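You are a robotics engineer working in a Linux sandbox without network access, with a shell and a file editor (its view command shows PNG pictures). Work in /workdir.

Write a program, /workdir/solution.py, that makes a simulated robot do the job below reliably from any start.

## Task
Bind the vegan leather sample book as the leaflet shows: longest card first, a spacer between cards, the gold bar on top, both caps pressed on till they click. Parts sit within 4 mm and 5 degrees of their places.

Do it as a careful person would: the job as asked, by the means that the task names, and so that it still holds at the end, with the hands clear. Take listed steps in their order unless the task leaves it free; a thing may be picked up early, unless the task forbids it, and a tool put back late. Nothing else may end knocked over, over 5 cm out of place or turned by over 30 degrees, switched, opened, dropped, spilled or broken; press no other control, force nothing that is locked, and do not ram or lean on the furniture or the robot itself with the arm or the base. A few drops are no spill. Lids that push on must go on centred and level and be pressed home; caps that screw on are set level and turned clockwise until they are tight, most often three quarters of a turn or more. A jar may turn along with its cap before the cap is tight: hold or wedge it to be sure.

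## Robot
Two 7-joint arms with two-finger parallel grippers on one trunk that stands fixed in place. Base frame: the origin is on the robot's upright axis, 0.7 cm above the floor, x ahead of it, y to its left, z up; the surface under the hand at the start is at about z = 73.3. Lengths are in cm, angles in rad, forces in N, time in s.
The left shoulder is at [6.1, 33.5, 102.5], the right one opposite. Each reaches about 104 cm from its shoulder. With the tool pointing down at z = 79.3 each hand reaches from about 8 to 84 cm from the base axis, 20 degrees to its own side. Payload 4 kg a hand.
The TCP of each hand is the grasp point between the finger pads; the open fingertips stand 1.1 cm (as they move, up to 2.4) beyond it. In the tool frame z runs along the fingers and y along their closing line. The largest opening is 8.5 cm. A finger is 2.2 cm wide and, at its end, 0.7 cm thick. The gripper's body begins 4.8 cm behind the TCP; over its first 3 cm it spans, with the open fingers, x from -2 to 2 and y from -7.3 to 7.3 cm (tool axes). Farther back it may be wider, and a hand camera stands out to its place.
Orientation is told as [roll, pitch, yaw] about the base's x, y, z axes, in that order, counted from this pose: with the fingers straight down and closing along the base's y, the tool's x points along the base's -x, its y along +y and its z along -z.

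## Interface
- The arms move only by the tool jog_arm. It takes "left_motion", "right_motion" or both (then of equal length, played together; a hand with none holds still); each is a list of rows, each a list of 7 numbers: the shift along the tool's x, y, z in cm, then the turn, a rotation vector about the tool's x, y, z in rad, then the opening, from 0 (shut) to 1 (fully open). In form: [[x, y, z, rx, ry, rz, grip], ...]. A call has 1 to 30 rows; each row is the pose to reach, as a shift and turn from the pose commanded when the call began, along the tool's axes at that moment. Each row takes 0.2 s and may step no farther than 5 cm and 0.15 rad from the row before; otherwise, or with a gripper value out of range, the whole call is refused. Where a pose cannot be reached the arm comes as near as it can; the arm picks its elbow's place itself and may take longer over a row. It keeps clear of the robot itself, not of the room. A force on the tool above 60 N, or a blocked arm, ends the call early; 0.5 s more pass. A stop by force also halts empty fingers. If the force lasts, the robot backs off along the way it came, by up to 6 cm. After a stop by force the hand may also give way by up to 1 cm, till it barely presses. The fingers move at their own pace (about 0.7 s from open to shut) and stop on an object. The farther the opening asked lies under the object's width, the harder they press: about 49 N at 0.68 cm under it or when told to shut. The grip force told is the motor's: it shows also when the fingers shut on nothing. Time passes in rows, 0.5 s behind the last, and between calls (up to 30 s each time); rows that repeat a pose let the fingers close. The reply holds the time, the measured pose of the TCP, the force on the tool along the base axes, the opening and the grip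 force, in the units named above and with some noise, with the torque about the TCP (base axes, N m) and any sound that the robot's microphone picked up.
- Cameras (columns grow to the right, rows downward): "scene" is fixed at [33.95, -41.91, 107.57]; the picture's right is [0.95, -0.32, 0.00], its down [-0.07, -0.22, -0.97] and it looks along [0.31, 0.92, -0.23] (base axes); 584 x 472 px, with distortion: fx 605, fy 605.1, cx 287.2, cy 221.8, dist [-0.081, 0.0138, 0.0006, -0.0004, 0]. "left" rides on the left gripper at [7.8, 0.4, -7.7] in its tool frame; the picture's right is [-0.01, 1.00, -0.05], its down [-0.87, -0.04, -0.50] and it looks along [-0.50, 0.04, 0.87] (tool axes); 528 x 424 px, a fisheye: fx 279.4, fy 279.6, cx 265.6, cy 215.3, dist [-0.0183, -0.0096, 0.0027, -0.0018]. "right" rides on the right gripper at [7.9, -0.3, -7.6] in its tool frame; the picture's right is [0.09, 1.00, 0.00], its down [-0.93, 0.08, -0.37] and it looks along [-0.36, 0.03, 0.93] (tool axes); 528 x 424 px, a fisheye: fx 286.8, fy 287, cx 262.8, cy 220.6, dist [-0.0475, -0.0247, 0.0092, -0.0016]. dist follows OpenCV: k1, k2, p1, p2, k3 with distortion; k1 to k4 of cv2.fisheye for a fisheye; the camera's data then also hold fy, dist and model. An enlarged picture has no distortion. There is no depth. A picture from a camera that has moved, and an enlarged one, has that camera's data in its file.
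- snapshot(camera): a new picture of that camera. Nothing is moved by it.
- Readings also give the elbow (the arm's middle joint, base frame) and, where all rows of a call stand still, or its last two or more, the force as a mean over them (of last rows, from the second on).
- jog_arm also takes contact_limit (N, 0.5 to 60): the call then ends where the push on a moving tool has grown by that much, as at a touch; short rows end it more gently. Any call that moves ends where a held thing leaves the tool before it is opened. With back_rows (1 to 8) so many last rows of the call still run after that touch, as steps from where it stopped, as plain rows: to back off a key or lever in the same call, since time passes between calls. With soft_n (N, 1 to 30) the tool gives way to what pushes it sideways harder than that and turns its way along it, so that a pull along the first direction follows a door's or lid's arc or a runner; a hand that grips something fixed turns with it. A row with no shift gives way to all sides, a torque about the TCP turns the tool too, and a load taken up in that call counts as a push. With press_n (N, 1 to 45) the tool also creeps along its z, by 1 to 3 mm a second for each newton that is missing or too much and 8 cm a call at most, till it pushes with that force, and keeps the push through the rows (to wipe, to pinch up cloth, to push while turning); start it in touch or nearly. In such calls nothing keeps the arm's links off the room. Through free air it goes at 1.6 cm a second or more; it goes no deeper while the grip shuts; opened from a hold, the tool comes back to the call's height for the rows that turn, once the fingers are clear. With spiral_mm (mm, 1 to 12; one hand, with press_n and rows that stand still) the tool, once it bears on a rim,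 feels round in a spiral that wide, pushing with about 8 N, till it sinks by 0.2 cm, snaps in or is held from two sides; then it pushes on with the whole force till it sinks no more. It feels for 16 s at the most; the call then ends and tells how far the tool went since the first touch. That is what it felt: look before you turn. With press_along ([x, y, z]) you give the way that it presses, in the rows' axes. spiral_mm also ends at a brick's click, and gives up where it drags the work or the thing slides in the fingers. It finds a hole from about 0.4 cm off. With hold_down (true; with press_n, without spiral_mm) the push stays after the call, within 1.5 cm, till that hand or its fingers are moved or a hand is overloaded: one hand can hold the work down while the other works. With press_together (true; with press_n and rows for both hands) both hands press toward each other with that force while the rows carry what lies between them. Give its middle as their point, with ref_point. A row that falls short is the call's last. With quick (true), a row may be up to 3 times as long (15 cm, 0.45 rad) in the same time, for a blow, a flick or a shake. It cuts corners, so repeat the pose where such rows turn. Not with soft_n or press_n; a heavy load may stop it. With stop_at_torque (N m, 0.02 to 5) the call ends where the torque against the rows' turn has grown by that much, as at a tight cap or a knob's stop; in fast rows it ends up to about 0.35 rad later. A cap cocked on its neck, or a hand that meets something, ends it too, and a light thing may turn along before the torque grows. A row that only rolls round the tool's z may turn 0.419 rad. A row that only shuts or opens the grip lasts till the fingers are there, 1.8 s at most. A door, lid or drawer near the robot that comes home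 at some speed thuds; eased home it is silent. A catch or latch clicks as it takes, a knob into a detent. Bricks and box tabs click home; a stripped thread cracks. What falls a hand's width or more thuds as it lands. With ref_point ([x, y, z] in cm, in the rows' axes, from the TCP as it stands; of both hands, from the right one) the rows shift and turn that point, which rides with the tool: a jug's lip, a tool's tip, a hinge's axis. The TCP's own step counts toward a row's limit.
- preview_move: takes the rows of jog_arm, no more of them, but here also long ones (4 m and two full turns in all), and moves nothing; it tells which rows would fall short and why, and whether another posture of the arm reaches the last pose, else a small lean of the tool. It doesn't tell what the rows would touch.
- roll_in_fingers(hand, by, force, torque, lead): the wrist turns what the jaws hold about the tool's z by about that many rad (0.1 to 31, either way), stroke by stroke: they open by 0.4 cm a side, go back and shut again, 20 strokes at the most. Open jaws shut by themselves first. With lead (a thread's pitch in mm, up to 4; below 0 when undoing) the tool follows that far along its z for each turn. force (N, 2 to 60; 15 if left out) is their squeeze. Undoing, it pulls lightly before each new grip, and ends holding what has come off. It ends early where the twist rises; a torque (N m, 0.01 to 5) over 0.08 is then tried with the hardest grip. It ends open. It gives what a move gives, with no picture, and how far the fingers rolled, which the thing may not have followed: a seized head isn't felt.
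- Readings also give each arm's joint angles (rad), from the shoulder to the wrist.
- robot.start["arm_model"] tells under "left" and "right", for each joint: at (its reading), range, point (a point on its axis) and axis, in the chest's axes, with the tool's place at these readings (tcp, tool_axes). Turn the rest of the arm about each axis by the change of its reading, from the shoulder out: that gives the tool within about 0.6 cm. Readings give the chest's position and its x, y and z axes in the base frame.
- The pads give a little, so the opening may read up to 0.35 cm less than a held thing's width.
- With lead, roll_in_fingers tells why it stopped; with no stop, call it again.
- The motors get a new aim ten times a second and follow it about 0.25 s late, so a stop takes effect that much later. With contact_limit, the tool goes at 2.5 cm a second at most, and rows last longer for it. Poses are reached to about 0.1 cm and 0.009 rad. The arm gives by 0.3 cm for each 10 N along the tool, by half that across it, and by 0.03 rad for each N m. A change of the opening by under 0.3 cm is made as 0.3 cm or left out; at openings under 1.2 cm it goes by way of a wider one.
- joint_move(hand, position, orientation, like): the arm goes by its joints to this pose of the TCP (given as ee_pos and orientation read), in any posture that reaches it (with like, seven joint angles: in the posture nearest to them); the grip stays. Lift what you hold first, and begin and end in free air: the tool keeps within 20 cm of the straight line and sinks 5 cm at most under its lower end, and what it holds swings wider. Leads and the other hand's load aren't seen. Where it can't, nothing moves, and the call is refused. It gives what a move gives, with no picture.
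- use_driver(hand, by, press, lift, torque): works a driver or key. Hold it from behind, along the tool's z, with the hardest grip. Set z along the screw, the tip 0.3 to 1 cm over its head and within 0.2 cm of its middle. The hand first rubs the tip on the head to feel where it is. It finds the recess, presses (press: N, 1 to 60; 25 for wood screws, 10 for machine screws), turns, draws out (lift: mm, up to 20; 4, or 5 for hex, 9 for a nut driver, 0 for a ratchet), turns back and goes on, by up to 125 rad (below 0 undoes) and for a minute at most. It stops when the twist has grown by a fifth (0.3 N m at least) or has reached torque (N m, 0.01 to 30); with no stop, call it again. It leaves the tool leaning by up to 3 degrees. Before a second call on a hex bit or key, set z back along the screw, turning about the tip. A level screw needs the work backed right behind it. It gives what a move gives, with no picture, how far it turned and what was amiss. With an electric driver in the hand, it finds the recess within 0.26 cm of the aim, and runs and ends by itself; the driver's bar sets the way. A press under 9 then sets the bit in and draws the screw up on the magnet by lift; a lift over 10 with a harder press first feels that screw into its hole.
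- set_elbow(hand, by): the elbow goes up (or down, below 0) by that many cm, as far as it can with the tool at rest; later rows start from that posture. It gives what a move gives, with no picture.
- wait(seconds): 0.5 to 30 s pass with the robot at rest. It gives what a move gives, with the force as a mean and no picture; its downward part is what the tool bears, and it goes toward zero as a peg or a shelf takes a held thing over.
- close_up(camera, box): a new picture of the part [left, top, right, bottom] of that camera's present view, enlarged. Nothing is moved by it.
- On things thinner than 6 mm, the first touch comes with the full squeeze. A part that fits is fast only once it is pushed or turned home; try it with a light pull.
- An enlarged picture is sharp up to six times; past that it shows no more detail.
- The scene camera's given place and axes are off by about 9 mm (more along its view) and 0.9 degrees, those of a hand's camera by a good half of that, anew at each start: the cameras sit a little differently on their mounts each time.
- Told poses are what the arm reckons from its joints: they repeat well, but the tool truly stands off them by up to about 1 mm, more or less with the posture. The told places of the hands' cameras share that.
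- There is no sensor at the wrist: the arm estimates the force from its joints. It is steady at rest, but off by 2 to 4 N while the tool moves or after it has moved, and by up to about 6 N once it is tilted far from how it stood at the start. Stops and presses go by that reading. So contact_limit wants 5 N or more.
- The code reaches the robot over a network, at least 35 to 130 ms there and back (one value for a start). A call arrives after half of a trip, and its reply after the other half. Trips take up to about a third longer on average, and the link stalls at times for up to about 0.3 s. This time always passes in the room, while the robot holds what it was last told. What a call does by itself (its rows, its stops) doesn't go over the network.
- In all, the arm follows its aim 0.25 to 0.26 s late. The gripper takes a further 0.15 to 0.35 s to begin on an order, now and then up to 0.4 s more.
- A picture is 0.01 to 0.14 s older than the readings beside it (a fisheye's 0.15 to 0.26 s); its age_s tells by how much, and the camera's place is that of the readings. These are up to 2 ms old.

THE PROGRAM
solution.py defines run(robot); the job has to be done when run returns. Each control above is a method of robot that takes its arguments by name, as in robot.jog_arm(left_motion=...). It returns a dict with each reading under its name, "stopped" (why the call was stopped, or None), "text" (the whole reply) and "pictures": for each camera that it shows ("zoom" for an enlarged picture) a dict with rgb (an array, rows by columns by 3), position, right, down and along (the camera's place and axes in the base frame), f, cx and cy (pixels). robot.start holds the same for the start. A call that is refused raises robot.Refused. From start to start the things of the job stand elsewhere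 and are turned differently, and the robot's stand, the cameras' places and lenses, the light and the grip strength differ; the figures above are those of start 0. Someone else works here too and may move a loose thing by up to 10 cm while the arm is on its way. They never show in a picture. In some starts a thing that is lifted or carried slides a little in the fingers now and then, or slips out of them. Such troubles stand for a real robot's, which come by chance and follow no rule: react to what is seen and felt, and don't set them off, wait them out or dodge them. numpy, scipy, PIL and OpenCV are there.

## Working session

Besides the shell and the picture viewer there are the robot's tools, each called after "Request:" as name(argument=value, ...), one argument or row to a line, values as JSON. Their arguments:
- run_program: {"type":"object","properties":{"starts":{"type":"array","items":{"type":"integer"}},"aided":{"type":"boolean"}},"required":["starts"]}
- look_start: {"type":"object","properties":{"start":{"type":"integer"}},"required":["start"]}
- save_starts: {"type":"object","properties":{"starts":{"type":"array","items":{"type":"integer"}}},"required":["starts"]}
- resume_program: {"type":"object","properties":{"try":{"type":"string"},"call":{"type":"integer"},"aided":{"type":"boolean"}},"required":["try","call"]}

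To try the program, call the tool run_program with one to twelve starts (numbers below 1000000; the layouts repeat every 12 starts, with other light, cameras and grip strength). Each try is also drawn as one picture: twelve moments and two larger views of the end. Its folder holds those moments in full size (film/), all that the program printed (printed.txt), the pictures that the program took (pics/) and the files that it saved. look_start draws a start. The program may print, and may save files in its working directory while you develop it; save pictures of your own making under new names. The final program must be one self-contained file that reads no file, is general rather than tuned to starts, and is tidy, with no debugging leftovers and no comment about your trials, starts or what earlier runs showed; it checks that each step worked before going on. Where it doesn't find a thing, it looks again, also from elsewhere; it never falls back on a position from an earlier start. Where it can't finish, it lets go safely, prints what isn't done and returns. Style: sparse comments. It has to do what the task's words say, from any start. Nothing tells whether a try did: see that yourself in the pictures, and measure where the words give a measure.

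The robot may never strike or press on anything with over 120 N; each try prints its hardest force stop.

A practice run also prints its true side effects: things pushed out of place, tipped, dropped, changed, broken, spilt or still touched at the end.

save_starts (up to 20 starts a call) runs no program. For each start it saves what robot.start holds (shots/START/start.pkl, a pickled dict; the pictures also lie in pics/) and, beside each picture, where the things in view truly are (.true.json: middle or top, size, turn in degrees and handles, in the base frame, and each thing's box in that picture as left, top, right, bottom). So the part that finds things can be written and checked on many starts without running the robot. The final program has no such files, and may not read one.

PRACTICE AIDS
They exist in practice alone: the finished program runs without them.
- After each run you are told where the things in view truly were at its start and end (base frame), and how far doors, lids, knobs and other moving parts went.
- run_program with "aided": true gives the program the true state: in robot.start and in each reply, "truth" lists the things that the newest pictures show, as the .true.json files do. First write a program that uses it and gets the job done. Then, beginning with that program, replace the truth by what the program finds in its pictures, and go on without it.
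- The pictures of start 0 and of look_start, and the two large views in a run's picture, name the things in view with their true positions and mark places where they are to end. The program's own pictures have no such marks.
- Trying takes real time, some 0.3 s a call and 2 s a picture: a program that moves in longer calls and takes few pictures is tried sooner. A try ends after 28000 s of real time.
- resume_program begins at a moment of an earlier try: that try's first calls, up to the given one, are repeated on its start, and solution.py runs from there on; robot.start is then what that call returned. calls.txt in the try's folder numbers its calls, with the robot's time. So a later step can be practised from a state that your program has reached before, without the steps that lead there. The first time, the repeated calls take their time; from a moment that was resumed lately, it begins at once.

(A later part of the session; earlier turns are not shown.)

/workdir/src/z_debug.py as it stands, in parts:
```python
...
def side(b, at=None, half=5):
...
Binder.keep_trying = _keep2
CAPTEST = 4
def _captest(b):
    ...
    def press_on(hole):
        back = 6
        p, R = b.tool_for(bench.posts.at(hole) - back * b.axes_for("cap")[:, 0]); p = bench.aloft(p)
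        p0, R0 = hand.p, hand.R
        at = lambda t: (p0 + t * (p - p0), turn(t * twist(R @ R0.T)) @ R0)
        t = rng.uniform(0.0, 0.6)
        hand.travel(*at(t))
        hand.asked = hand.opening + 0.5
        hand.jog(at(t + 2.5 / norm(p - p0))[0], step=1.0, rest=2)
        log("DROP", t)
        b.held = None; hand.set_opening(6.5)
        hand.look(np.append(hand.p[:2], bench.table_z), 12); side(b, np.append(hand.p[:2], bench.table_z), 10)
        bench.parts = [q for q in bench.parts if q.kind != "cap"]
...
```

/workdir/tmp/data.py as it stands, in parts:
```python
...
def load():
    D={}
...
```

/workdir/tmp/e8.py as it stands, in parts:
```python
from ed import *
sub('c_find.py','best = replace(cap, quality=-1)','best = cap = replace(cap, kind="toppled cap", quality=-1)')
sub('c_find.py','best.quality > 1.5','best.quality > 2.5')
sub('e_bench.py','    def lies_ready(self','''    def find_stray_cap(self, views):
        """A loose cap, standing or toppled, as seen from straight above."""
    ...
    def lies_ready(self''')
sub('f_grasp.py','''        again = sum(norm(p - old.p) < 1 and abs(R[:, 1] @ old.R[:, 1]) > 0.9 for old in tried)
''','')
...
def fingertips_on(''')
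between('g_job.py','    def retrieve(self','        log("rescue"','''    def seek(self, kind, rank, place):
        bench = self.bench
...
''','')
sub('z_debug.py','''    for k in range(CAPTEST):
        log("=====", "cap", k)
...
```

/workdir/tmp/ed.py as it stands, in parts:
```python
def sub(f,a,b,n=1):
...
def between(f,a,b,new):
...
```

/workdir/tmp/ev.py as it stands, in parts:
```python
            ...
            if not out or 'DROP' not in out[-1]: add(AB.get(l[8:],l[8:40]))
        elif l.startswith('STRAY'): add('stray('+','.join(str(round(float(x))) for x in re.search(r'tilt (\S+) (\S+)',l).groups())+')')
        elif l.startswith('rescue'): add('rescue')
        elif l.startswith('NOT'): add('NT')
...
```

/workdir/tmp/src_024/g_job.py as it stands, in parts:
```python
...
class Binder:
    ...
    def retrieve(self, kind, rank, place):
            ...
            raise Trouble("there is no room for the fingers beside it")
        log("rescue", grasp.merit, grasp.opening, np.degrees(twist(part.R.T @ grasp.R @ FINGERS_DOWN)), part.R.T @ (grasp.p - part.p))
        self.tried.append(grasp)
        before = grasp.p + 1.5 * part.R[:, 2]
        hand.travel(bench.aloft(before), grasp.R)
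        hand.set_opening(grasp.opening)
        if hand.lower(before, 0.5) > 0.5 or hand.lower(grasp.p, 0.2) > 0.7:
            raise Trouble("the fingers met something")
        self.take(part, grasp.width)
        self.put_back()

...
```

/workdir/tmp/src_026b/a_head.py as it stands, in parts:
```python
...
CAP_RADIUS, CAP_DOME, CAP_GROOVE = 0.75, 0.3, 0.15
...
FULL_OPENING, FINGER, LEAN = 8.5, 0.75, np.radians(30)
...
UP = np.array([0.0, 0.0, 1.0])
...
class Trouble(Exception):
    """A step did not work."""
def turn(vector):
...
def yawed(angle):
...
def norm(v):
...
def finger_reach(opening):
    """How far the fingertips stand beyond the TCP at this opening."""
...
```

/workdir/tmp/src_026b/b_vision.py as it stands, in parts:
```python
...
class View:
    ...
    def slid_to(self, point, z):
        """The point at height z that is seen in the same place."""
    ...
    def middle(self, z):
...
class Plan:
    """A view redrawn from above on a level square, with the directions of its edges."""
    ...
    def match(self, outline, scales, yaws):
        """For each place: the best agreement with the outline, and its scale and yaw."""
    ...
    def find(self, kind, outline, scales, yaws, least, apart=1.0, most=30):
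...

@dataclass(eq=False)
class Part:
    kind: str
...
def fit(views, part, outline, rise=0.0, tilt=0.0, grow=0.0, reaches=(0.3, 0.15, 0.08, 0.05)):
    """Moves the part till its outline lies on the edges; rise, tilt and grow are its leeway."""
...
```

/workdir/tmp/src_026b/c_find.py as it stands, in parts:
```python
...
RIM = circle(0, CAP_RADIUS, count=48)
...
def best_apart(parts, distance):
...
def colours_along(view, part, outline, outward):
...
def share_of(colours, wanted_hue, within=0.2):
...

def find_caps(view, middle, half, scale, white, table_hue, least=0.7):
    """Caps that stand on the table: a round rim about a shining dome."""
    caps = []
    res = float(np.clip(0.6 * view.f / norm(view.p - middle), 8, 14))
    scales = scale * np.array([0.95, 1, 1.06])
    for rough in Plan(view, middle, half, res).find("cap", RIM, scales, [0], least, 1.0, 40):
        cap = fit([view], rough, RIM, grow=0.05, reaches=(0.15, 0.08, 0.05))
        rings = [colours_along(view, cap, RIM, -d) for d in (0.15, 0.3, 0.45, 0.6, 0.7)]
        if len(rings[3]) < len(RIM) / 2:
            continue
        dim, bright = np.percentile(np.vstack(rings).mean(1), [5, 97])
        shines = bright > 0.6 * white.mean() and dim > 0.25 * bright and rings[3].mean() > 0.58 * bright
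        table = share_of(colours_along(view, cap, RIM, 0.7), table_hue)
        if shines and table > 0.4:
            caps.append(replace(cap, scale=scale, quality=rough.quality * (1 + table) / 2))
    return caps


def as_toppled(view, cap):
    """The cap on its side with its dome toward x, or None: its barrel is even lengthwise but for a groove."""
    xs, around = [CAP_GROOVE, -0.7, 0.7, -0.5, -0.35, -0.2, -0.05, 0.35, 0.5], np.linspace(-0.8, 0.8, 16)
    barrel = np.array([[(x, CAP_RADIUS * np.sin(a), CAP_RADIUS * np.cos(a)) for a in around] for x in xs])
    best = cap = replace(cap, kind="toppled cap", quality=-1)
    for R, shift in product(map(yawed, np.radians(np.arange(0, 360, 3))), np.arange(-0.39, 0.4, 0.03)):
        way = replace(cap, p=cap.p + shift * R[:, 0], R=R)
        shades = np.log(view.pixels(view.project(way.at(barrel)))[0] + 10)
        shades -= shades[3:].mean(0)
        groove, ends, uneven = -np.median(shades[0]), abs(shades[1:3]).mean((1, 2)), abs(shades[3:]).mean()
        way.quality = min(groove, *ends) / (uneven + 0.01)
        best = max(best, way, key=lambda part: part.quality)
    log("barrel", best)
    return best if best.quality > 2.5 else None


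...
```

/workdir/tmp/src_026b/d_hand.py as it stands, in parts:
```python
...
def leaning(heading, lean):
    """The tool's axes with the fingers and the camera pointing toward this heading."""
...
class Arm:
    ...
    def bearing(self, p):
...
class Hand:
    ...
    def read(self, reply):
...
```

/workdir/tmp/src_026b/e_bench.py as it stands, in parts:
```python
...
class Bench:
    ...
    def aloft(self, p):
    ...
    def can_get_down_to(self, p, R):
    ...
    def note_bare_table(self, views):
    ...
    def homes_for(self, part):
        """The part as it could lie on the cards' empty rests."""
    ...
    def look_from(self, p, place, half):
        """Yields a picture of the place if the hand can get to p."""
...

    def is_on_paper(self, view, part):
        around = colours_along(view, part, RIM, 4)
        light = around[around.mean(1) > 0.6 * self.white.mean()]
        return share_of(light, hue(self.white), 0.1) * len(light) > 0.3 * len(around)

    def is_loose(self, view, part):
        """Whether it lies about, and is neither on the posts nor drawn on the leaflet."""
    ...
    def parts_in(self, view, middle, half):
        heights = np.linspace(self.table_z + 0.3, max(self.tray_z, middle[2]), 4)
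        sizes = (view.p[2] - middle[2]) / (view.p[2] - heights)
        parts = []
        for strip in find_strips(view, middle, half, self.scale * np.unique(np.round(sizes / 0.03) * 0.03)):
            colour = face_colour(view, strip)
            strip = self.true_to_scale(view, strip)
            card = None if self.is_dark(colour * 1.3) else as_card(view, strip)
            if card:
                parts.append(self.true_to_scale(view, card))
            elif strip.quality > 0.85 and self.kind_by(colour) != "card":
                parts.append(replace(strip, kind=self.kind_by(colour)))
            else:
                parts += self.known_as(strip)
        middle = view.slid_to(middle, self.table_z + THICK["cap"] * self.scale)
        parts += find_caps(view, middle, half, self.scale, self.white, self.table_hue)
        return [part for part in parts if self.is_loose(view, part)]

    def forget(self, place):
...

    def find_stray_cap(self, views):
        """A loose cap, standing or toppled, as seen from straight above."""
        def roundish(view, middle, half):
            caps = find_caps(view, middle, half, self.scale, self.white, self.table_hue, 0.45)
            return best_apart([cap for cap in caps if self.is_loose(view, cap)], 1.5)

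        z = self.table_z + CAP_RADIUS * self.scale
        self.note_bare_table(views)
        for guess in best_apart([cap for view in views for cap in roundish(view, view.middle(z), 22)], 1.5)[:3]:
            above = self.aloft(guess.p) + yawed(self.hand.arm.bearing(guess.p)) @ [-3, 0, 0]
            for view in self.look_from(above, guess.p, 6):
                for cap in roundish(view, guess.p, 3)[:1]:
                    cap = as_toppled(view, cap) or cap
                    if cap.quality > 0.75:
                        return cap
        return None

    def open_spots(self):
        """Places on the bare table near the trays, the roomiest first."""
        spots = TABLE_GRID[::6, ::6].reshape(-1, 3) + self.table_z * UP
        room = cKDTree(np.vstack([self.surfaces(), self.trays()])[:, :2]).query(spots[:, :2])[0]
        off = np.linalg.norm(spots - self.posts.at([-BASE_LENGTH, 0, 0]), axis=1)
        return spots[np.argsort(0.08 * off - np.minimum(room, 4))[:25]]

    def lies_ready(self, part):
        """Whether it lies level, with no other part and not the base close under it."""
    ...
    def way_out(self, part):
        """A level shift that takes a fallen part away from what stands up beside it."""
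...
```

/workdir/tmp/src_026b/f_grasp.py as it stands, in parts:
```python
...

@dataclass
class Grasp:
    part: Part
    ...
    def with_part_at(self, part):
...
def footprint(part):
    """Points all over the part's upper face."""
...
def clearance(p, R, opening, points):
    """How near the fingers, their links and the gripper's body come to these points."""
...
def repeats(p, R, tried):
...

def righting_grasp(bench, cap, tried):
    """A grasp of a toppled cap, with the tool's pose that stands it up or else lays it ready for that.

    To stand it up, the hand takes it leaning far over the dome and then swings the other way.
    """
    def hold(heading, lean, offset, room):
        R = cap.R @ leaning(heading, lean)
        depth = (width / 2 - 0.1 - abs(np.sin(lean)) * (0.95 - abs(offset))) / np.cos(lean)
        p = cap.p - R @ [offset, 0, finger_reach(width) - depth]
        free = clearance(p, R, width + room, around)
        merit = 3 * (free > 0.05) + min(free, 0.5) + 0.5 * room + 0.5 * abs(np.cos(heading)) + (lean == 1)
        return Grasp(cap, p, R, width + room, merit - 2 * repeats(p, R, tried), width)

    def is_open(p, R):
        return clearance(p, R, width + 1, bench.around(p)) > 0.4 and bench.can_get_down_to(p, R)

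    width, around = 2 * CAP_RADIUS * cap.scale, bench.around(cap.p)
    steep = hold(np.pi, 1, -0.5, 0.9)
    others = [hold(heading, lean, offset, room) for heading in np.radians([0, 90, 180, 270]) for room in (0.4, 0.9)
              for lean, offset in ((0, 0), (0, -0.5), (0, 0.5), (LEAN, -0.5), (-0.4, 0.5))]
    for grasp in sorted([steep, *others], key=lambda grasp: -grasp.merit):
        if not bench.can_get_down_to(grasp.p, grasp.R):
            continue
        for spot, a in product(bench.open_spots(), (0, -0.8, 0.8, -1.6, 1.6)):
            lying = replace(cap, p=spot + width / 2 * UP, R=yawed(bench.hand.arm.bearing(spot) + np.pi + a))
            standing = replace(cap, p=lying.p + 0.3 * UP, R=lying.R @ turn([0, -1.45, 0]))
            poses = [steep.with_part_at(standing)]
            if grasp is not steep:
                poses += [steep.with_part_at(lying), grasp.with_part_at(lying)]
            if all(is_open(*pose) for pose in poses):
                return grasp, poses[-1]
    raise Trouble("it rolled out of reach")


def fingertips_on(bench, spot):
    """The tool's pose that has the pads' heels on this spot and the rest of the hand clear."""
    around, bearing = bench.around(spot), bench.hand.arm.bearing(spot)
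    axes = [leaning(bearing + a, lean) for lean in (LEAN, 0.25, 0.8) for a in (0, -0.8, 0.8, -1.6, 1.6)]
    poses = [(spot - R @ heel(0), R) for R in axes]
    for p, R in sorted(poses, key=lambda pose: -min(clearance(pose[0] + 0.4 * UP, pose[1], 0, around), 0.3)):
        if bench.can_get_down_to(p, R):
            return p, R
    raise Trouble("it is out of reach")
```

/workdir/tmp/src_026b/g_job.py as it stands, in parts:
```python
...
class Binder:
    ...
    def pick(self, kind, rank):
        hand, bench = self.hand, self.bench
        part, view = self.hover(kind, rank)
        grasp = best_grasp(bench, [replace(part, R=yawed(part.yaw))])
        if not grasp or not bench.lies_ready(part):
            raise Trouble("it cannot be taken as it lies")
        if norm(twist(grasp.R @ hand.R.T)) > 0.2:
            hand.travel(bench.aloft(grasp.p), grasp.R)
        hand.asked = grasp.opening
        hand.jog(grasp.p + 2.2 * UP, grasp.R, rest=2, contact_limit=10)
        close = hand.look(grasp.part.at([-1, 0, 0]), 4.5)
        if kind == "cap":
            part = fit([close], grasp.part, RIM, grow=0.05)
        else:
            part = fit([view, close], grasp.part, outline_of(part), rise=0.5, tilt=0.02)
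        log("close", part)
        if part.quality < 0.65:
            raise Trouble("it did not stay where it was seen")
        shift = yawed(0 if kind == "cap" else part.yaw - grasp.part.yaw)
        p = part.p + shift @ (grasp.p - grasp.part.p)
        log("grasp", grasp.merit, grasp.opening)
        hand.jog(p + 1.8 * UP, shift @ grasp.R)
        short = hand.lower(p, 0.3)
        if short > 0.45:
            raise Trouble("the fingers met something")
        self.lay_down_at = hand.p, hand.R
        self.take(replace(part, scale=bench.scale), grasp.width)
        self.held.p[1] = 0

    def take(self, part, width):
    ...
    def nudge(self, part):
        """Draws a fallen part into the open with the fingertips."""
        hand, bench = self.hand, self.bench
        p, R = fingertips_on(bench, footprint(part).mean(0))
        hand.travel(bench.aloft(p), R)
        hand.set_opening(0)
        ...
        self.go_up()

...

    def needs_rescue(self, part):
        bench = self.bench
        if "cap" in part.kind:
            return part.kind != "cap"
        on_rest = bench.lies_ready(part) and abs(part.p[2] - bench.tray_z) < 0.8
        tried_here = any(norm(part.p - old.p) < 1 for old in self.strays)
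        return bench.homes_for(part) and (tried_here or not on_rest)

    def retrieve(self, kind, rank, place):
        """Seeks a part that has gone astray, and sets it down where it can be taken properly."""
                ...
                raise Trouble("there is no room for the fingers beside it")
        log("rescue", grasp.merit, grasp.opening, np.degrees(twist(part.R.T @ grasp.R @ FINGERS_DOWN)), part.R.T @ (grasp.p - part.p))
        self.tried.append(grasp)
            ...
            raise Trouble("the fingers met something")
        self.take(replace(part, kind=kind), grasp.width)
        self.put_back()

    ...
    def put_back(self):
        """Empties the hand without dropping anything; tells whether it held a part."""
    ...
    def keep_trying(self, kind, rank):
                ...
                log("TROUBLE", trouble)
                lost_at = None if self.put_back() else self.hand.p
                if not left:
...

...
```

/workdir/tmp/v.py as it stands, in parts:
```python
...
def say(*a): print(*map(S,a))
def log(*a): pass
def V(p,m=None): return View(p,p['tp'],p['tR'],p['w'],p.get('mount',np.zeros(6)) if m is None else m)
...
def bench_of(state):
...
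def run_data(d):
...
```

View /workdir/tmp/a.png

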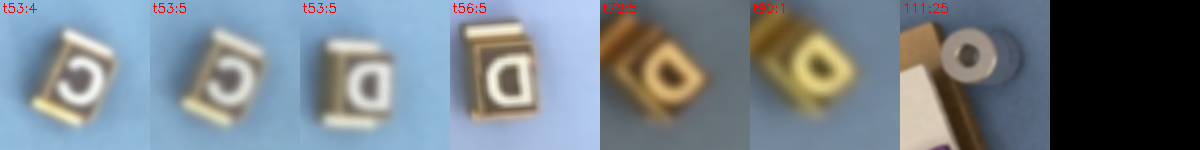

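```bash
cd /workdir/tmp && cat > e20.py <<'E'
from ed import *
between('c_find.py','def find_caps(','def as_toppled(','''def find_caps(view, middle, half, scale, white, least=0.7):
    """Caps at this height: a round rim about a shining dome, or about the dark bore of an upturned one."""
    caps = []
    res = float(np.clip(0.6 * view.f / norm(view.p - middle), 8, 14))
    scales = scale * np.array([0.95, 1, 1.06])
    for rough in Plan(view, middle, half, res).find("cap", RIM, scales, [0], least, 1.0, 40):
        cap = fit([view], rough, RIM, grow=0.05, reaches=(0.15, 0.08, 0.05))
        rings = [colours_along(view, cap, RIM, -d).mean(1) for d in (0.15, 0.35, 0.48, 0.6, 0.7)]
        if min(map(len, rings[1:4])) < len(RIM) / 2:
            continue
        dim, bright = np.percentile(np.concatenate(rings), [5, 97])
        if bright > 0.5 * white.mean() and dim > 0.24 * bright and rings[3].mean() > 0.42 * bright:
            kind = "cap" if np.median(rings[2]) > 0.88 * np.median(rings[1]) else "upturned cap"
            caps.append(replace(cap, kind=kind, scale=scale, quality=rough.quality))
    return caps


''')
sub('c_find.py','best.quality > 2.5','best.quality > 3.5')
sub('e_bench.py','''        parts += find_caps(view, middle, half, self.scale, self.white, self.table_hue)
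''','''        parts += [cap for cap in find_caps(view, middle, half, self.scale, self.white)
                  if cap.kind == "cap" and self.table_about(view, cap) > 0.4]
''')
sub('e_bench.py','''    def is_on_paper(self''','''    def table_about(self, view, cap):
        return share_of(colours_along(view, cap, RIM, 0.7), self.table_hue)

    def is_on_paper(self''')
between('e_bench.py','    def find_stray_cap(','    def open_spots(','''    def ground_under(self, p):
        points = self.around(p)
        return points[np.linalg.norm((points - p)[:, :2], axis=1) < 0.3, 2].max(initial=self.table_z)

    def find_stray_cap(self, views):
        """The middle of a loose cap, wherever and whichever way up it lies, as seen from straight above."""
        def roundish(view, middle, half):
            for cap in find_caps(view, middle, half, self.scale, self.white, 0.5):
                z = self.ground_under(cap.p) + radius
                if abs(z - cap.p[2]) < 0.9 and self.is_loose(view, cap):
                    yield replace(cap, p=view.slid_to(cap.p, z))

        radius = CAP_RADIUS * self.scale
        self.note_bare_table(views)
        guesses = [replace(cap, quality=cap.quality + 0.2 * self.table_about(view, cap))
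                   for view, z in product(views, np.arange(self.table_z + radius, self.posts.p[2] + 1, 1.5))
                   for cap in roundish(view, view.middle(z), 22)]
        log("guesses", *best_apart(guesses, 1.5)[:6])
        for guess in best_apart(guesses, 1.5)[:5]:
            above = self.aloft(guess.p) + yawed(self.hand.arm.bearing(guess.p)) @ [-3, 0, 0]
            for view in self.look_from(above, guess.p, 6):
                for cap in islice(roundish(view, guess.p, 3), 1):
                    cap = as_toppled(view, cap) or cap
                    if cap.quality > (0.93 if cap.kind == "upturned cap" else 0.85):
                        return cap
        return None

''')
between('f_grasp.py','def righting_grasp(','def fingertips_on(','''def righting_grasp(bench, cap, tried):
    """A grasp of a fallen cap, with the tool's pose that sets it down in the open.

    Where there is room, the hand takes it leaning far over and swings the other way. That quarter turn
    stands a toppled cap up, and lays an upturned one on its side.
    """
    def hold(way, heading, lean, offset, room):
        R = way.R @ leaning(heading, lean)
        depth = (width / 2 - 0.1 - abs(np.sin(lean)) * (0.95 - abs(offset))) / np.cos(lean)
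        p = way.p - R @ [offset, 0, finger_reach(width) - depth]
        free = clearance(p, R, width + room, around)
        merit = 3 * (free > 0.05) + min(free, 0.5) + 0.5 * room + 0.5 * abs(np.cos(heading)) + (lean == 1)
        return Grasp(way, p, R, width + room, merit - 2 * repeats(p, R, tried), width)

    def is_open(p, R):
        return clearance(p, R, width + 1, bench.around(p)) > 0.4 and bench.can_get_down_to(p, R)

    width, around = 2 * CAP_RADIUS * cap.scale, bench.around(cap.p)
    if cap.kind == "toppled cap":
        ways = [(cap, heading) for heading in np.radians([0, 90, 180, 270])]
    else:
        ways = [(replace(cap, R=yawed(a)), np.pi) for a in np.radians(np.arange(0, 360, 15))]
    steep = [hold(way, heading, 1, -0.5, 0.9) for way, heading in ways if heading == np.pi]
    others = [hold(*way, lean, offset, room) for way in ways for room in (0.4, 0.9)
              for lean, offset in ((0, 0), (0, -0.5), (0, 0.5), (LEAN, -0.5), (-0.4, 0.5))]
    for grasp in sorted(others + steep * (cap.kind != "cap"), key=lambda grasp: -grasp.merit):
        if not bench.can_get_down_to(grasp.p, grasp.R):
            continue
        for spot, a in product(bench.open_spots(), (0, -0.8, 0.8, -1.6, 1.6)):
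            carried = replace(cap, p=spot + width / 2 * UP, R=yawed(bench.hand.arm.bearing(spot) + np.pi + a))
            swung = replace(cap, p=carried.p + 0.3 * UP, R=carried.R @ turn([0, -1.45, 0]))
            poses = [steep[0].with_part_at(swung)]
            if grasp in others:
                poses += [steep[0].with_part_at(carried), grasp.with_part_at(carried)]
            if all(is_open(*pose) for pose in poses):
                return grasp, poses[-1]
    raise Trouble("it rolled out of reach")


''')
sub('f_grasp.py','@dataclass\nclass Grasp','@dataclass(eq=False)\nclass Grasp')
between('g_job.py','    def needs_rescue(','    def retrieve(','''    def needs_rescue(self, part):
        bench = self.bench
        tried_here = any(norm(part.p - old.p) < 1 for old in self.strays)
        if "cap" in part.kind:
            return tried_here or part.kind != "cap" or part.p[2] > bench.table_z + 1
        on_rest = bench.lies_ready(part) and abs(part.p[2] - bench.tray_z) < 0.8
        return bench.homes_for(part) and (tried_here or not on_rest)

''')
E
python3 e20.py
cat > t20.py <<'E'
from v import *
import types,re
import v as vv
for run in sys.argv[1:]:
    d='/workdir/runs/'+run
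    shots,states=run_data(d); t=open(d+'/printed.txt').read(); pics=[];last=None
    for l in t.splitlines():
        m=re.match(r'  #(\d+) pic left (\d+)',l)
        if m: n,k=map(int,m.groups()); pics.append(k)
        if l.startswith('STRAY') and 'cap' in l:
            p=np.array(re.search(r'\[([^]]*)\]',l).group(1).split(),float)
            if last is not None and norm(p-last)<0.3: continue
            last=p
            b,_=bench_of(states[max(s for s in states if s<n)])
            b.hand=Hand(types.SimpleNamespace(start=pickle.loads(pickle.load(open(d+'/start.pkl','rb')))))
            views=[V(shots[k]) for k in pics[-3:]]
            b.look_from=lambda a,q,h:views[2:] if norm((q-p)[:2])<2 else []
            vv.log=lambda *a: print('    ',[(x.kind[:2],x.p.round(0).tolist(),round(float(x.quality),2)) for x in a[1:]]) if a[0]=='guesses' else None
            t0=time.time(); c=b.find_stray_cap(views[:2]); t1=time.time()
            if not c: say(run,n,'NONE',p); continue
            b.forget(c.p)
            try:
                g,down=righting_grasp(b,c,[]); say(run[-3:],n,c.kind,c.quality,g.merit,g.R[:,2].round(1),down[0].round(0),'t',t1-t0,time.time()-t1)
            except Trouble as e: say(run,c,e,time.time()-t1)
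E
python3 t20.py 027_start109 027_start110 027_start111 027_start112 | sed 's/\.0,/,/g; s/\.0\]/]/g' | cut -c1-200
```

```text
     [('up', [82, 37, 75], 1.1), ('ca', [82, 51, 75], 1.1), ('ca', [73, 11, 77], 0.68), ('ca', [58, 32, 77], 0.68), ('ca', [64, 21, 76], 0.68), ('ca', [57, 14, 77], 0.68)]
109 77 cap 0.949 4.450 [ 0.4 -0.  -0.9] [65. 37. 77.] t 2.746 0.854
     [('up', [82, 38, 75], 1.13), ('ca', [79, 44, 77], 0.99), ('ca', [58, 32, 77], 0.71), ('ca', [71, 17, 76], 0.7), ('ca', [64, 21, 76], 0.68), ('ca', [78, 55, 77], 0.67)]
109 104 upturned cap 0.992 1.950 [ 0.4 -0.7 -0.5] [66. 36. 77.] t 2.808 0.700
     [('up', [66, 44, 74], 1.18), ('ca', [72, 57, 75], 1.13), ('ca', [89, 32, 75], 0.68), ('ca', [72, 29, 77], 0.66), ('ca', [75, 34, 76], 0.66), ('ca', [58, 20, 76], 0.64)]
110 78 upturned cap 0.990 5.450 [ 0.8 -0.  -0.5] [66. 43. 76.] t 2.864 0.479
     [('ca', [72, 57, 75], 1.13), ('ca', [66, 43, 74], 1.01), ('ca', [89, 32, 75], 0.88), ('ca', [72, 29, 77], 0.66), ('ca', [76, 22, 76], 0.64), ('ca', [75, 34, 76], 0.64)]
110 107 cap 0.976 4.450 [ 0.  0. -1.] [65. 43. 76.] t 2.932 0.768
     [('up', [71, 53, 76], 1.05), ('ca', [66, 43, 74], 1.01), ('ca', [89, 32, 75], 0.86), ('ca', [74, 61, 76], 0.64), ('ca', [72, 29, 77], 0.63), ('ca', [75, 34, 76], 0.63)]
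110 135 toppled cap 11.632491 4.450 [ 0.  0. -1.] [65. 43. 76.] t 2.765 0.467
     [('up', [71, 53, 76], 1.06), ('ca', [65, 43, 74], 0.95), ('ca', [58, 39, 76], 0.75), ('ca', [71, 29, 77], 0.68), ('ca', [72, 27, 75], 0.65), ('ca', [58, 20, 76], 0.65)]
110 167 toppled cap 14.712165 5.450 [-0.2  0.8 -0.5] [66. 43. 76.] t 2.938 0.206
     [('up', [67, 71, 75], 1.09), ('ca', [65, 45, 75], 1.09), ('ca', [84, 45, 75], 0.77), ('ca', [59, 42, 76], 0.75), ('ca', [44, 77, 77], 0.68), ('ca', [61, 83, 77], 0.67)]
111 76 cap 0.926 4.450 [ 0.  0. -1.] [63. 58. 77.] t 2.503 1.103
     [('ca', [67, 45, 75], 0.94), ('ca', [84, 46, 75], 0.81), ('ca', [59, 43, 77], 0.71), ('ca', [50, 32, 77], 0.68), ('ca', [73, 34, 75], 0.67), ('ca', [77, 29, 77], 0.67)]
111 109 toppled cap 11.812682 4.450 [ 0.  0. -1.] [63. 58. 77.] t 2.871 0.865
     [('up', [67, 71, 75], 1.08), ('ca', [63, 58, 75], 0.94), ('ca', [59, 43, 77], 0.75), ('ca', [59, 41, 75], 0.72), ('ca', [44, 77, 77], 0.68), ('ca', [61, 83, 77], 0.68)]
111 142 toppled cap 14.958047 5.450 [ 0.3 -0.8 -0.5] [66. 43. 77.] t 2.514 0.217
     [('ca', [67, 47, 75], 1.09), ('ca', [84, 46, 75], 0.83), ('ca', [60, 25, 77], 0.69), ('ca', [77, 29, 77], 0.68), ('ca', [78, 27, 75], 0.67), ('ca', [59, 43, 77], 0.66)]
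111 190 cap 0.935 4.450 [ 0.  0. -1.] [63. 58. 77.] t 2.656 1.112
     [('ca', [74, 31, 76], 1.14), ('ca', [88, 49, 75], 1.0), ('ca', [66, 34, 77], 0.71), ('ca', [91, 64, 77], 0.69), ('ca', [88, 51, 77], 0.67), ('ca', [74, 67, 77], 0.67)]
112 76 cap 0.959 4.450 [ 0.  0. -1.] [71. 47. 77.] t 2.769 0.680
     [('up', [78, 28, 75], 1.18), ('ca', [87, 49, 75], 1.01), ('ca', [94, 23, 76], 0.93), ('ca', [94, 21, 76], 0.77), ('ca', [83, 24, 77], 0.69), ('ca', [83, 13, 77], 0.67)]
112 105 upturned cap 0.995 4.450 [ 0.  0. -1.] [71. 47. 77.] t 2.798 0.811
     [('up', [78, 29, 75], 1.18), ('ca', [88, 49, 75], 0.97), ('ca', [94, 23, 76], 0.9), ('ca', [94, 21, 76], 0.82), ('ca', [59, 10, 75], 0.8), ('ca', [83, 24, 77], 0.68)]
112 136 toppled cap 16.287859 5.331 [ 0.6  0.6 -0.5] [71. 46. 77.] t 2.951 0.314
```

```bash
cd /workdir/tmp && cat > e21.py <<'E'
from ed import *
sub('g_job.py','''part.kind != "cap" or part.p[2] > bench.table_z + 1''','''part.kind != "cap"''')
between('g_job.py','''        if kind == "cap":
            bench.forget(part.p)
            grasp, self''','''        log("rescue"''','''        if kind == "cap":
            bench.forget(part.p)
        grasp, self.lay_down_at = (righting_grasp if kind == "cap" else rescue_grasp)(bench, part, self.tried)
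        part = replace(grasp.part, kind=kind)
        self.nudged = grasp.merit < 2 and not self.nudged
        if self.nudged:
            log("NUDGE", bench.way_out(part), grasp.merit)
            self.nudge(part)
            raise Trouble("there is no room for the fingers beside it")
''')
sub('g_job.py','self.take(replace(part, kind=kind), grasp.width)','self.take(part, grasp.width)')
sub('g_job.py','p, R = fingertips_on(bench, footprint(part).mean(0))','p, R = fingertips_on(bench, footprint(part).mean(0) + (part.kind == "cap") * CAP_RADIUS * UP)')
sub('g_job.py','lost_at = None if self.put_back() else','lost_at = None if self.put_back() and kind != "cap" else')
sub('z_debug.py','''        back = 6
''','''        back = 6
        side(b, None, 4)
''')
E
python3 e21.py; cd ..; grep -h '^close <cap' runs/0{19,22,24,26,27}_*/printed.txt | sed 's/.* q//; s/>//' | sort -n | uniq -c | tr '\n' ' '; sed -i 's/^CAPTEST = 4/CAPTEST = 6/' src/z_debug.py; ./build.sh
```

```text
      3 0.00       3 0.48       2 0.50       1 0.90       1 0.94       1 0.98      72 1.00 
```

Request:
run_program(
  starts=[109,111,113,114],
)

```text
start 109: the program ran to its end; ended at 1051 s after 573 calls; force stops 0; side effects: sb cap0 was dropped, not set down; picture: runs/028_start109/film.png
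truly, at the start (base frame, cm): sample book base middle [75.2, 37.3, 78.4], turned -101.0 degrees; cork sample card middle [71.6, 65.6, 76.6], turned -89.0 degrees; spacer strip middle [54.1, 48.1, 76.5], turned -12.0 degrees; vinyl sample card middle [70.2, 22.0, 76.6], turned -103.0 degrees; spacer strip middle [52.7, 42.9, 76.5], turned -13.0 degrees; pineapple sample card middle [68.9, 13.1, 76.6], turned -103.0 degrees; spacer strip middle [51.8, 38.2, 76.5], turned -27.0 degrees; grape sample card middle [73.7, 56.7, 76.6], turned -89.0 degrees; spacer strip middle [50.9, 33.5, 76.5], turned 5.0 degrees; cactus sample card middle [55.1, 25.4, 76.6], turned -103.0 degrees; spacer strip middle [61.0, 46.7, 76.5], turned -8.0 degrees; mushroom sample card middle [57.4, 65.4, 76.6], turned -89.0 degrees; spacer strip middle [60.5, 42.0, 76.5], turned -7.0 degrees; algae sample card middle [54.4, 16.3, 76.6], turned -103.0 degrees; spacer strip middle [59.0, 36.5, 76.5], turned 179.0 degrees; apple sample card middle [58.8, 56.4, 76.6], turned -89.0 degrees
truly, at the end (base frame, cm): sample book base middle [75.2, 37.3, 78.4], turned -101.0 degrees; cork sample card middle [71.6, 65.6, 76.6], turned -89.0 degrees; spacer strip middle [54.1, 48.1, 76.5], turned -12.0 degrees; vinyl sample card middle [70.2, 22.0, 76.6], turned -102.0 degrees; spacer strip middle [52.7, 42.9, 76.5], turned -13.0 degrees; pineapple sample card middle [68.9, 13.1, 76.6], turned -103.0 degrees; spacer strip middle [51.8, 38.2, 76.5], turned -27.0 degrees; grape sample card middle [73.7, 56.7, 76.6], turned -89.0 degrees; spacer strip middle [50.9, 33.5, 76.5], turned 5.0 degrees; cactus sample card middle [55.1, 25.4, 76.6], turned -103.0 degrees; spacer strip middle [61.0, 46.7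, 76.5], turned -8.0 degrees; mushroom sample card middle [57.4, 65.4, 76.6], turned -89.0 degrees; spacer strip middle [60.5, 42.0, 76.5], turned -7.0 degrees; algae sample card middle [54.4, 16.3, 76.6], turned -103.0 degrees; spacer strip middle [59.0, 36.5, 76.5], turned 179.0 degrees; apple sample card middle [58.8, 56.4, 76.6], turned -89.0 degrees

start 111: the program ran to its end; ended at 2853 s after 1637 calls; force stops 0; side effects: none; picture: runs/028_start111/film.png
truly, at the start (base frame, cm): sample book base middle [69.3, 52.2, 77.5], turned -75.0 degrees; cork sample card middle [55.6, 79.7, 75.9], turned -70.0 degrees; spacer strip middle [47.2, 56.1, 76.0], turned -154.0 degrees; vinyl sample card middle [69.6, 37.0, 75.9], turned -78.0 degrees; spacer strip middle [48.5, 51.6, 76.0], turned -164.0 degrees; pineapple sample card middle [72.1, 28.9, 75.9], turned -78.0 degrees; spacer strip middle [48.7, 46.9, 76.0], turned 7.0 degrees; grape sample card middle [60.5, 72.5, 75.9], turned -70.0 degrees; spacer strip middle [49.0, 42.6, 76.0], turned -4.0 degrees; cactus sample card middle [53.4, 33.6, 75.9], turned -78.0 degrees; spacer strip middle [55.4, 57.0, 76.0], turned 155.0 degrees; mushroom sample card middle [41.4, 74.4, 75.9], turned -70.0 degrees; spacer strip middle [55.4, 53.0, 76.0], turned -22.0 degrees; algae sample card middle [56.5, 25.6, 75.9], turned -78.0 degrees; spacer strip middle [56.3, 48.3, 76.0], turned -16.0 degrees; apple sample card middle [45.6, 67.0, 75.9], turned -70.0 degrees
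truly, at the end (base frame, cm): sample book base middle [69.3, 52.2, 77.5], turned -75.0 degrees; cork sample card middle [55.6, 79.7, 75.9], turned -70.0 degrees; spacer strip middle [47.2, 56.1, 76.0], turned -154.0 degrees; vinyl sample card middle [69.7, 36.5, 75.9], turned -73.0 degrees; spacer strip middle [48.5, 51.6, 76.0], turned -164.0 degrees; pineapple sample card middle [72.1, 28.9, 75.9], turned -78.0 degrees; spacer strip middle [48.7, 46.9, 76.0], turned 7.0 degrees; grape sample card middle [60.5, 72.5, 75.9], turned -70.0 degrees; spacer strip middle [49.0, 42.6, 76.0], turned -4.0 degrees; cactus sample card middle [53.4, 33.6, 75.9], turned -78.0 degrees; spacer strip middle [55.4, 57.0, 76.0], turned 155.0 degrees; mushroom sample card middle [41.4, 74.4, 75.9], turned -70.0 degrees; spacer strip middle [55.1, 54.2, 74.8], turned 4.0 degrees; algae sample card middle [56.5, 25.6, 75.9], turned -78.0 degrees; spacer strip middle [56.3, 48.3, 76.0], turned -16.0 degrees; apple sample card middle [45.6, 67.0, 75.9], turned -70.0 degrees

start 113: the program ran to its end; ended at 1180 s after 663 calls; force stops 0; side effects: none; picture: runs/028_start113/film.png
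truly, at the start (base frame, cm): sample book base middle [75.2, 43.6, 77.5], turned -86.0 degrees; cork sample card middle [71.0, 72.6, 75.6], turned -86.0 degrees; spacer strip middle [53.3, 52.5, 75.4], turned 177.0 degrees; vinyl sample card middle [74.3, 30.0, 75.6], turned -94.0 degrees; spacer strip middle [53.9, 47.6, 75.4], turned -17.0 degrees; pineapple sample card middle [74.3, 21.2, 75.6], turned -94.0 degrees; spacer strip middle [54.3, 43.1, 75.4], turned 179.0 degrees; grape sample card middle [73.7, 64.1, 75.6], turned -86.0 degrees; spacer strip middle [54.9, 38.4, 75.4], turned -175.0 degrees; cactus sample card middle [57.9, 31.2, 75.7], turned -94.0 degrees; spacer strip middle [60.9, 53.2, 75.4], turned -159.0 degrees; mushroom sample card middle [56.0, 71.6, 75.6], turned -86.0 degrees; spacer strip middle [61.0, 48.8, 75.4], turned 1.0 degrees; algae sample card middle [58.6, 22.4, 75.6], turned -94.0 degrees; spacer strip middle [61.8, 43.8, 75.4], turned -177.0 degrees; apple sample card middle [57.9, 63.0, 75.6], turned -86.0 degrees
truly, at the end (base frame, cm): sample book base middle [75.3, 43.6, 77.5], turned -86.0 degrees; cork sample card middle [71.0, 72.6, 75.6], turned -86.0 degrees; spacer strip middle [53.3, 52.5, 75.4], turned 177.0 degrees; vinyl sample card middle [74.3, 30.0, 75.6], turned -94.0 degrees; spacer strip middle [53.9, 47.6, 75.4], turned -17.0 degrees; pineapple sample card middle [74.3, 21.2, 75.6], turned -94.0 degrees; spacer strip middle [54.3, 43.1, 75.4], turned 179.0 degrees; grape sample card middle [73.7, 64.1, 75.6], turned -86.0 degrees; spacer strip middle [54.9, 38.4, 75.4], turned -175.0 degrees; cactus sample card middle [57.9, 31.2, 75.7], turned -94.0 degrees; spacer strip middle [60.9, 53.2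, 75.4], turned -159.0 degrees; mushroom sample card middle [56.0, 71.6, 75.6], turned -86.0 degrees; spacer strip middle [61.0, 48.8, 75.4], turned 1.0 degrees; algae sample card middle [58.6, 22.4, 75.6], turned -94.0 degrees; spacer strip middle [61.8, 43.8, 75.4], turned -177.0 degrees; apple sample card middle [57.9, 63.0, 75.6], turned -86.0 degrees

start 114: the program ran to its end; ended at 1043 s after 565 calls; force stops 0; side effects: none; picture: runs/028_start114/film.png
truly, at the start (base frame, cm): sample book base middle [74.8, 40.9, 77.4], turned -75.0 degrees; cork sample card middle [70.9, 65.2, 75.6], turned -93.0 degrees; spacer strip middle [53.0, 50.8, 75.6], turned -5.0 degrees; vinyl sample card middle [70.4, 24.3, 75.6], turned -100.0 degrees; spacer strip middle [52.4, 46.3, 75.6], turned 177.0 degrees; pineapple sample card middle [69.5, 15.0, 75.6], turned -100.0 degrees; spacer strip middle [52.0, 41.4, 75.6], turned -173.0 degrees; grape sample card middle [72.4, 55.8, 75.6], turned -93.0 degrees; spacer strip middle [52.0, 36.6, 75.6], turned -20.0 degrees; cactus sample card middle [55.7, 26.8, 75.6], turned -100.0 degrees; spacer strip middle [59.7, 50.2, 75.6], turned 174.0 degrees; mushroom sample card middle [57.3, 65.9, 75.6], turned -93.0 degrees; spacer strip middle [59.2, 45.5, 75.6], turned 168.0 degrees; algae sample card middle [55.4, 17.4, 75.6], turned -100.0 degrees; spacer strip middle [58.9, 40.3, 75.6], turned -2.0 degrees; apple sample card middle [58.1, 56.5, 75.6], turned -93.0 degrees
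truly, at the end (base frame, cm): sample book base middle [74.8, 40.9, 77.4], turned -75.0 degrees; cork sample card middle [70.9, 65.2, 75.6], turned -93.0 degrees; spacer strip middle [53.0, 50.8, 75.6], turned -5.0 degrees; vinyl sample card middle [70.4, 24.3, 75.6], turned -100.0 degrees; spacer strip middle [52.4, 46.3, 75.6], turned 177.0 degrees; pineapple sample card middle [69.5, 15.0, 75.6], turned -100.0 degrees; spacer strip middle [52.0, 41.4, 75.6], turned -173.0 degrees; grape sample card middle [72.4, 55.9, 75.6], turned -92.0 degrees; spacer strip middle [52.0, 36.6, 75.6], turned -20.0 degrees; cactus sample card middle [55.7, 26.8, 75.6], turned -100.0 degrees; spacer strip middle [59.7, 50.2, 75.6], turned 174.0 degrees; mushroom sample card middle [57.3, 65.9, 75.6], turned -93.0 degrees; spacer strip middle [59.2, 45.5, 75.6], turned 168.0 degrees; algae sample card middle [55.4, 17.4, 75.6], turned -100.0 degrees; spacer strip middle [58.9, 40.3, 75.6], turned -2.0 degrees; apple sample card middle [58.1, 56.5, 75.6], turned -93.0 degrees
```

```bash
cd /workdir && sed -i "s/elif l.startswith('STRAY'): add/elif l.startswith('STRAY') and 'cap' in l: add(l[7:10].upper())\n        elif l.startswith('STRAY'): add/; s/add('rescue')/add('r'+l[7:10])/" tmp/ev.py; python3 tmp/ev.py 028 1500
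```

```text
109 573 |cap0 63:thud 63:DROP0.1 |cap1 77:UPT 78:r4.4 94:NT 94:notfound 104:UPT 105:r5.4 129:NT 129:notfound 139:CAP 153:DROP0.0 |cap2 167:TOP 168:r3.8 186:notstay 198:TOP 199:r4.4 219:notstay 234:TOP 235:r5.4 269:DROP0.4 |cap3 283:TOP 284:r4.4 304:notstay 316:TOP 317:r5.4 349:DROP0.4 |cap4 363:TOP 364:r3.9 383:notstay 395:TOP 396:r5.0 428:thud 428:DROP0.5 |cap5 442:UPT 443:r4.0 459:NT 459:notfound 469:UPT 470:r5.4 492:NT 492:notfound 502:TOP 503:r4.4 523:notstay 535:TOP 536:r5.4 568:DROP0.1 DONE
111 1637 |cap0 63:DROP0.4 |cap1 77:CAP 94:DROP0.5 |cap2 110:TOP 111:r4.2 130:notstay 145:TOP 146:r5.4 159:STOP held thing  166:notstay 181:TOP 182:r4.0 201:notstay 213:TOP 214:r4.4 233:notstay 245:TOP 246:r3.9 267:notstay 279:TOP 280:r3.4 314:DROP0.1 |cap3 328:CAP 345:DROP0.0 |cap4 362:TOP 363:r4.3 383:notstay 395:TOP 396:r5.4 430:DROP0.1 |cap5 447:TOP 448:NUDGE [-0.518  1.932  0.   ] 1.950 454:there is no room for the fingers 592:notfound 742:notfound 892:notfound 1028:notfound 1180:notfound 1331:notfound 1482:notfound 1635:notfound 1636:Stopped at the card 1: it was not found. Not
113 663 |cap0 65:DROP0.3 |cap1 79:CAP 95:DROP0.4 |cap2 109:CAP 113:NT 113:notfound 126:TOP 127:r4.0 146:notstay 158:CAP 159:r4.0 168:#168 joint_move REFUSED it found no way th 170:#170 joint_move REFUSED it found no way th 172:#172 joint_move REFUSED it found no way th 174:#174 joint_move REFUSED it found no way th 176:#176 joint_move REFUSED it found no way th 199:DROP0.2 |cap3 213:CAP 227:DROP0.5 |cap4 241:CAP 245:NT 245:notfound 255:CAP 256:r4.0 275:notstay 290:TOP 291:r4.4 310:notstay 322:TOP 323:r5.4 358:thud 358:DROP0.1 |cap5 373:UPT 374:r4.0 381:#381 joint_move REFUSED it found no way th 383:#383 joint_move REFUSED it found no way th 385:#385 joint_move REFUSED it found no way th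 398:NT 398:notfound 408:UPT 409:r5.4 430:NT 436:notstay 448:UPT 449:r5.1 477:notstay 489:TOP 490:r4.4 509:notstay 521:TOP 522:r4.4 541:notstay 553:TOP 554:r4.4 573:notstay 585:TOP 586:r3.9 607:notstay 619:TOP 620:r2.4 639:notstay 654:TOP 655:NUDGE [2. 0. 0.] 1.950 661:there is no room for the fingers 662:Stopped at the card 1: there is no room for
114 565 |cap0 66:thud 66:DROP0.2 |cap1 80:CAP 96:DROP0.2 |cap2 112:UPT 113:r5.4 138:notstay 150:TOP 151:r4.4 171:notstay 183:TOP 184:r5.4 216:DROP0.0 |cap3 230:CAP 234:NT 237:NT 237:notfound 247:TOP 248:r3.7 267:notstay 279:UPT 280:r4.4 297:cannot 307:TOP 308:r4.4 330:notstay 345:TOP 346:r5.4 377:DROP0.1 |cap4 391:TOP 392:r4.4 411:notstay 426:TOP 427:r3.9 449:notstay 464:TOP 465:r5.4 496:DROP0.3 |cap5 510:CAP 514:cannot 527:TOP 528:r5.0 560:DROP0.5 DONE
```

```bash
cd /workdir && for s in 111 113; do echo == $s; awk '/^  #[0-9]/{n=substr($1,2)+0} /^(STRAY)/{printf "%s %s | ", n, $0} /^rescue/{print $0}' runs/028_start$s/printed.txt | sed 's/tilt [^s]*s[0-9.]* //g; s/STRAY//g; s/  */ /g' | cut -c1-190; done; awk '/^  #[0-9]/{n=substr($1,2)+0} /^guesses/&&n>430&&n<600{print n, $0}' runs/028_start111/printed.txt | sed 's/yaw [^q]*q/q/g; s/  */ /g'; python3 tmp/mx.py 028 5 300 111:447,448s,146s,182s,214s 113:159s,256s,522s,586s,655s
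```

```text
== 111
77 <cap [64.93 44.86 75.25] yaw -4.8 q0.92> | 110 <toppled cap [67.56 41.76 74.85] yaw -126.0 q10.36> | rescue 4.269 2.287 [ 0. 0. -0.] [-0.5 -0. 1.855]
145 <toppled cap [62.79 57.94 74.85] yaw 111.0 q18.77> | rescue 5.450 2.287 [ 0. 57.296 -0. ] [ 1.455 -0. 1.529]
181 <toppled cap [60.76 68.26 74.85] yaw -90.0 q10.61> | rescue 4.067 2.287 [ 0. 0. 180.] [0.5 0. 1.855]
213 <toppled cap [62.71 58. 74.85] yaw 111.0 q14.68> | rescue 4.450 2.287 [ 0. 0. 180.] [0. 0. 1.855]
245 <toppled cap [62.71 57.92 74.85] yaw 111.0 q15.75> | rescue 3.950 2.287 [ -0. -0. -90.] [0. 0. 1.855]
279 <toppled cap [62.89 57.95 74.85] yaw 111.0 q15.04> | rescue 3.450 2.287 [ 0. 57.296 -0. ] [ 1.455 -0. 1.529]
328 <cap [65.99 44.91 74.85] yaw -5.0 q0.93> | 362 <toppled cap [79.26 46.24 74.85] yaw 60.0 q12.09> | rescue 4.356 2.287 [-46.587 -0. 173.867] [-0.578 0. 2.002]
395 <toppled cap [62.66 57.98 74.85] yaw 111.0 q16.64> | rescue 5.450 2.287 [ 0. 57.296 -0. ] [ 1.455 -0. 1.529]
447 <toppled cap [60.07 49.32 74.85] yaw 135.0 q11.54> | 
== 113
79 <cap [73.61 36.91 74.76] yaw 0.0 q0.93> | 109 <cap [80.27 47.42 76.26] yaw -2.6 q0.94> | 126 <toppled cap [74.46 38.97 74.36] yaw -84.0 q14.74> | rescue 4.037 2.485 [ 0. 0. -0.] [0.5 0. 1
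158 <cap [80.28 47.43 76.26] yaw -1.8 q0.93> | rescue 4.044 2.485 [ -0. -22.918 -0. ] [-0.273 0. 1.93 ]
213 <cap [73.31 53.75 74.36] yaw -5.6 q0.93> | 241 <cap [75.13 45.8 76.26] yaw -1.5 q0.92> | 255 <cap [75.1 45.79 76.26] yaw -5.3 q0.91> | rescue 4.086 2.485 [ 0. 0. -0.] [-0.5 -0. 1.753]
290 <toppled cap [68.97 53.76 74.36] yaw 105.0 q15.09> | rescue 4.450 2.485 [ 0. 0. 180.] [0. 0. 1.753]
322 <toppled cap [74.98 57.07 74.36] yaw -111.0 q14.97> | rescue 5.450 2.485 [-0. 57.296 -0. ] [ 1.299 -0. 1.428]
373 <upturned cap [79.49 45.54 76.26] yaw 3.9 q0.99> | rescue 4.057 2.485 [ 0. -22.918 -0. ] [-0.273 0. 1.93 ]
408 <upturned cap [68.97 53.89 74.36] yaw 1.6 q0.99> | rescue 5.450 2.485 [ 0. 57.296 -0. ] [ 1.299 -0. 1.428]
448 <upturned cap [69.03 51.78 74.36] yaw 7.4 q0.99> | rescue 5.130 2.485 [ 0. 57.296 -0. ] [1.299 0. 1.428]
489 <toppled cap [69.78 48.53 74.36] yaw 96.0 q15.04> | rescue 4.450 2.485 [ 0. 0. 180.] [0.5 0. 1.753]
521 <toppled cap [68.92 51.59 74.36] yaw 102.0 q13.45> | rescue 4.450 2.485 [ 0. 0. 180.] [0. 0. 1.753]
553 <toppled cap [68.99 53.62 74.36] yaw 105.0 q19.05> | rescue 4.450 2.485 [ 0. 0. 180.] [0. 0. 1.753]
585 <toppled cap [69. 53.74 74.36] yaw 105.0 q19.45> | rescue 3.950 2.485 [ -0. -0. -90.] [0. 0. 1.753]
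619 <toppled cap [69.18 53.63 74.36] yaw 105.0 q19.49> | rescue 2.450 2.485 [ 0. 0. 180.] [0. 0. 1.753]
654 <toppled cap [68.67 53.87 74.36] yaw 105.0 q19.90> | 
441 guesses <upturned cap [66.08 40.11 74.85] q0.96> <cap [59.92 49.1 74.85] q0.89> <cap [84.29 46.2 75.25] q0.83> <cap [58.86 42.68 76.69] q0.71> <cap [77.13 28.73 76.56] q0.66> <cap [78.17 27.01 74.85] q0.66>
463 guesses <upturned cap [60.05 50.05 74.85] q1.10> <upturned cap [66.22 39.98 74.85] q1.06> <cap [58.84 42.67 76.69] q0.77> <cap [59.1 40.96 74.85] q0.73> <cap [76.91 28.78 76.56] q0.71> <cap [44.26 76.45 76.56] q0.70>
490 guesses <cap [83.63 45.57 75.25] q0.85> <cap [60.04 49.46 74.85] q0.77> <cap [58.85 42.39 76.69] q0.75> <cap [49.81 11.09 75.25] q0.71> <cap [48.35 10.21 75.25] q0.69> <cap [60.54 83.4 76.51] q0.68>
525 guesses <upturned cap [66.11 39.82 74.85] q1.08> <upturned cap [60.02 49.78 74.85] q0.97> <cap [83.99 45.33 75.25] q0.88> <cap [50.25 6.11 75.25] q0.83> <cap [58.79 42.34 76.69] q0.76> <cap [48.28 9.99 75.25] q0.72>
563 guesses <upturned cap [65.96 40.06 74.85] q0.98> <cap [50.36 6.14 75.25] q0.85> <cap [83.5 45.85 75.25] q0.75> <cap [49.79 10.89 74.85] q0.70> <cap [67.94 17.34 75.25] q0.68> <cap [61. 83.35 76.51] q0.67>
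599 guesses <cap [51.06 5.68 75.25] q0.83> <cap [50.09 -2.01 75.25] q0.80> <cap [48.31 10. 75.25] q0.79> <cap [58.87 41.99 76.69] q0.72> <cap [74.28 39.23 76.56] q0.72> <cap [75.15 41.14 74.85] q0.69>
```

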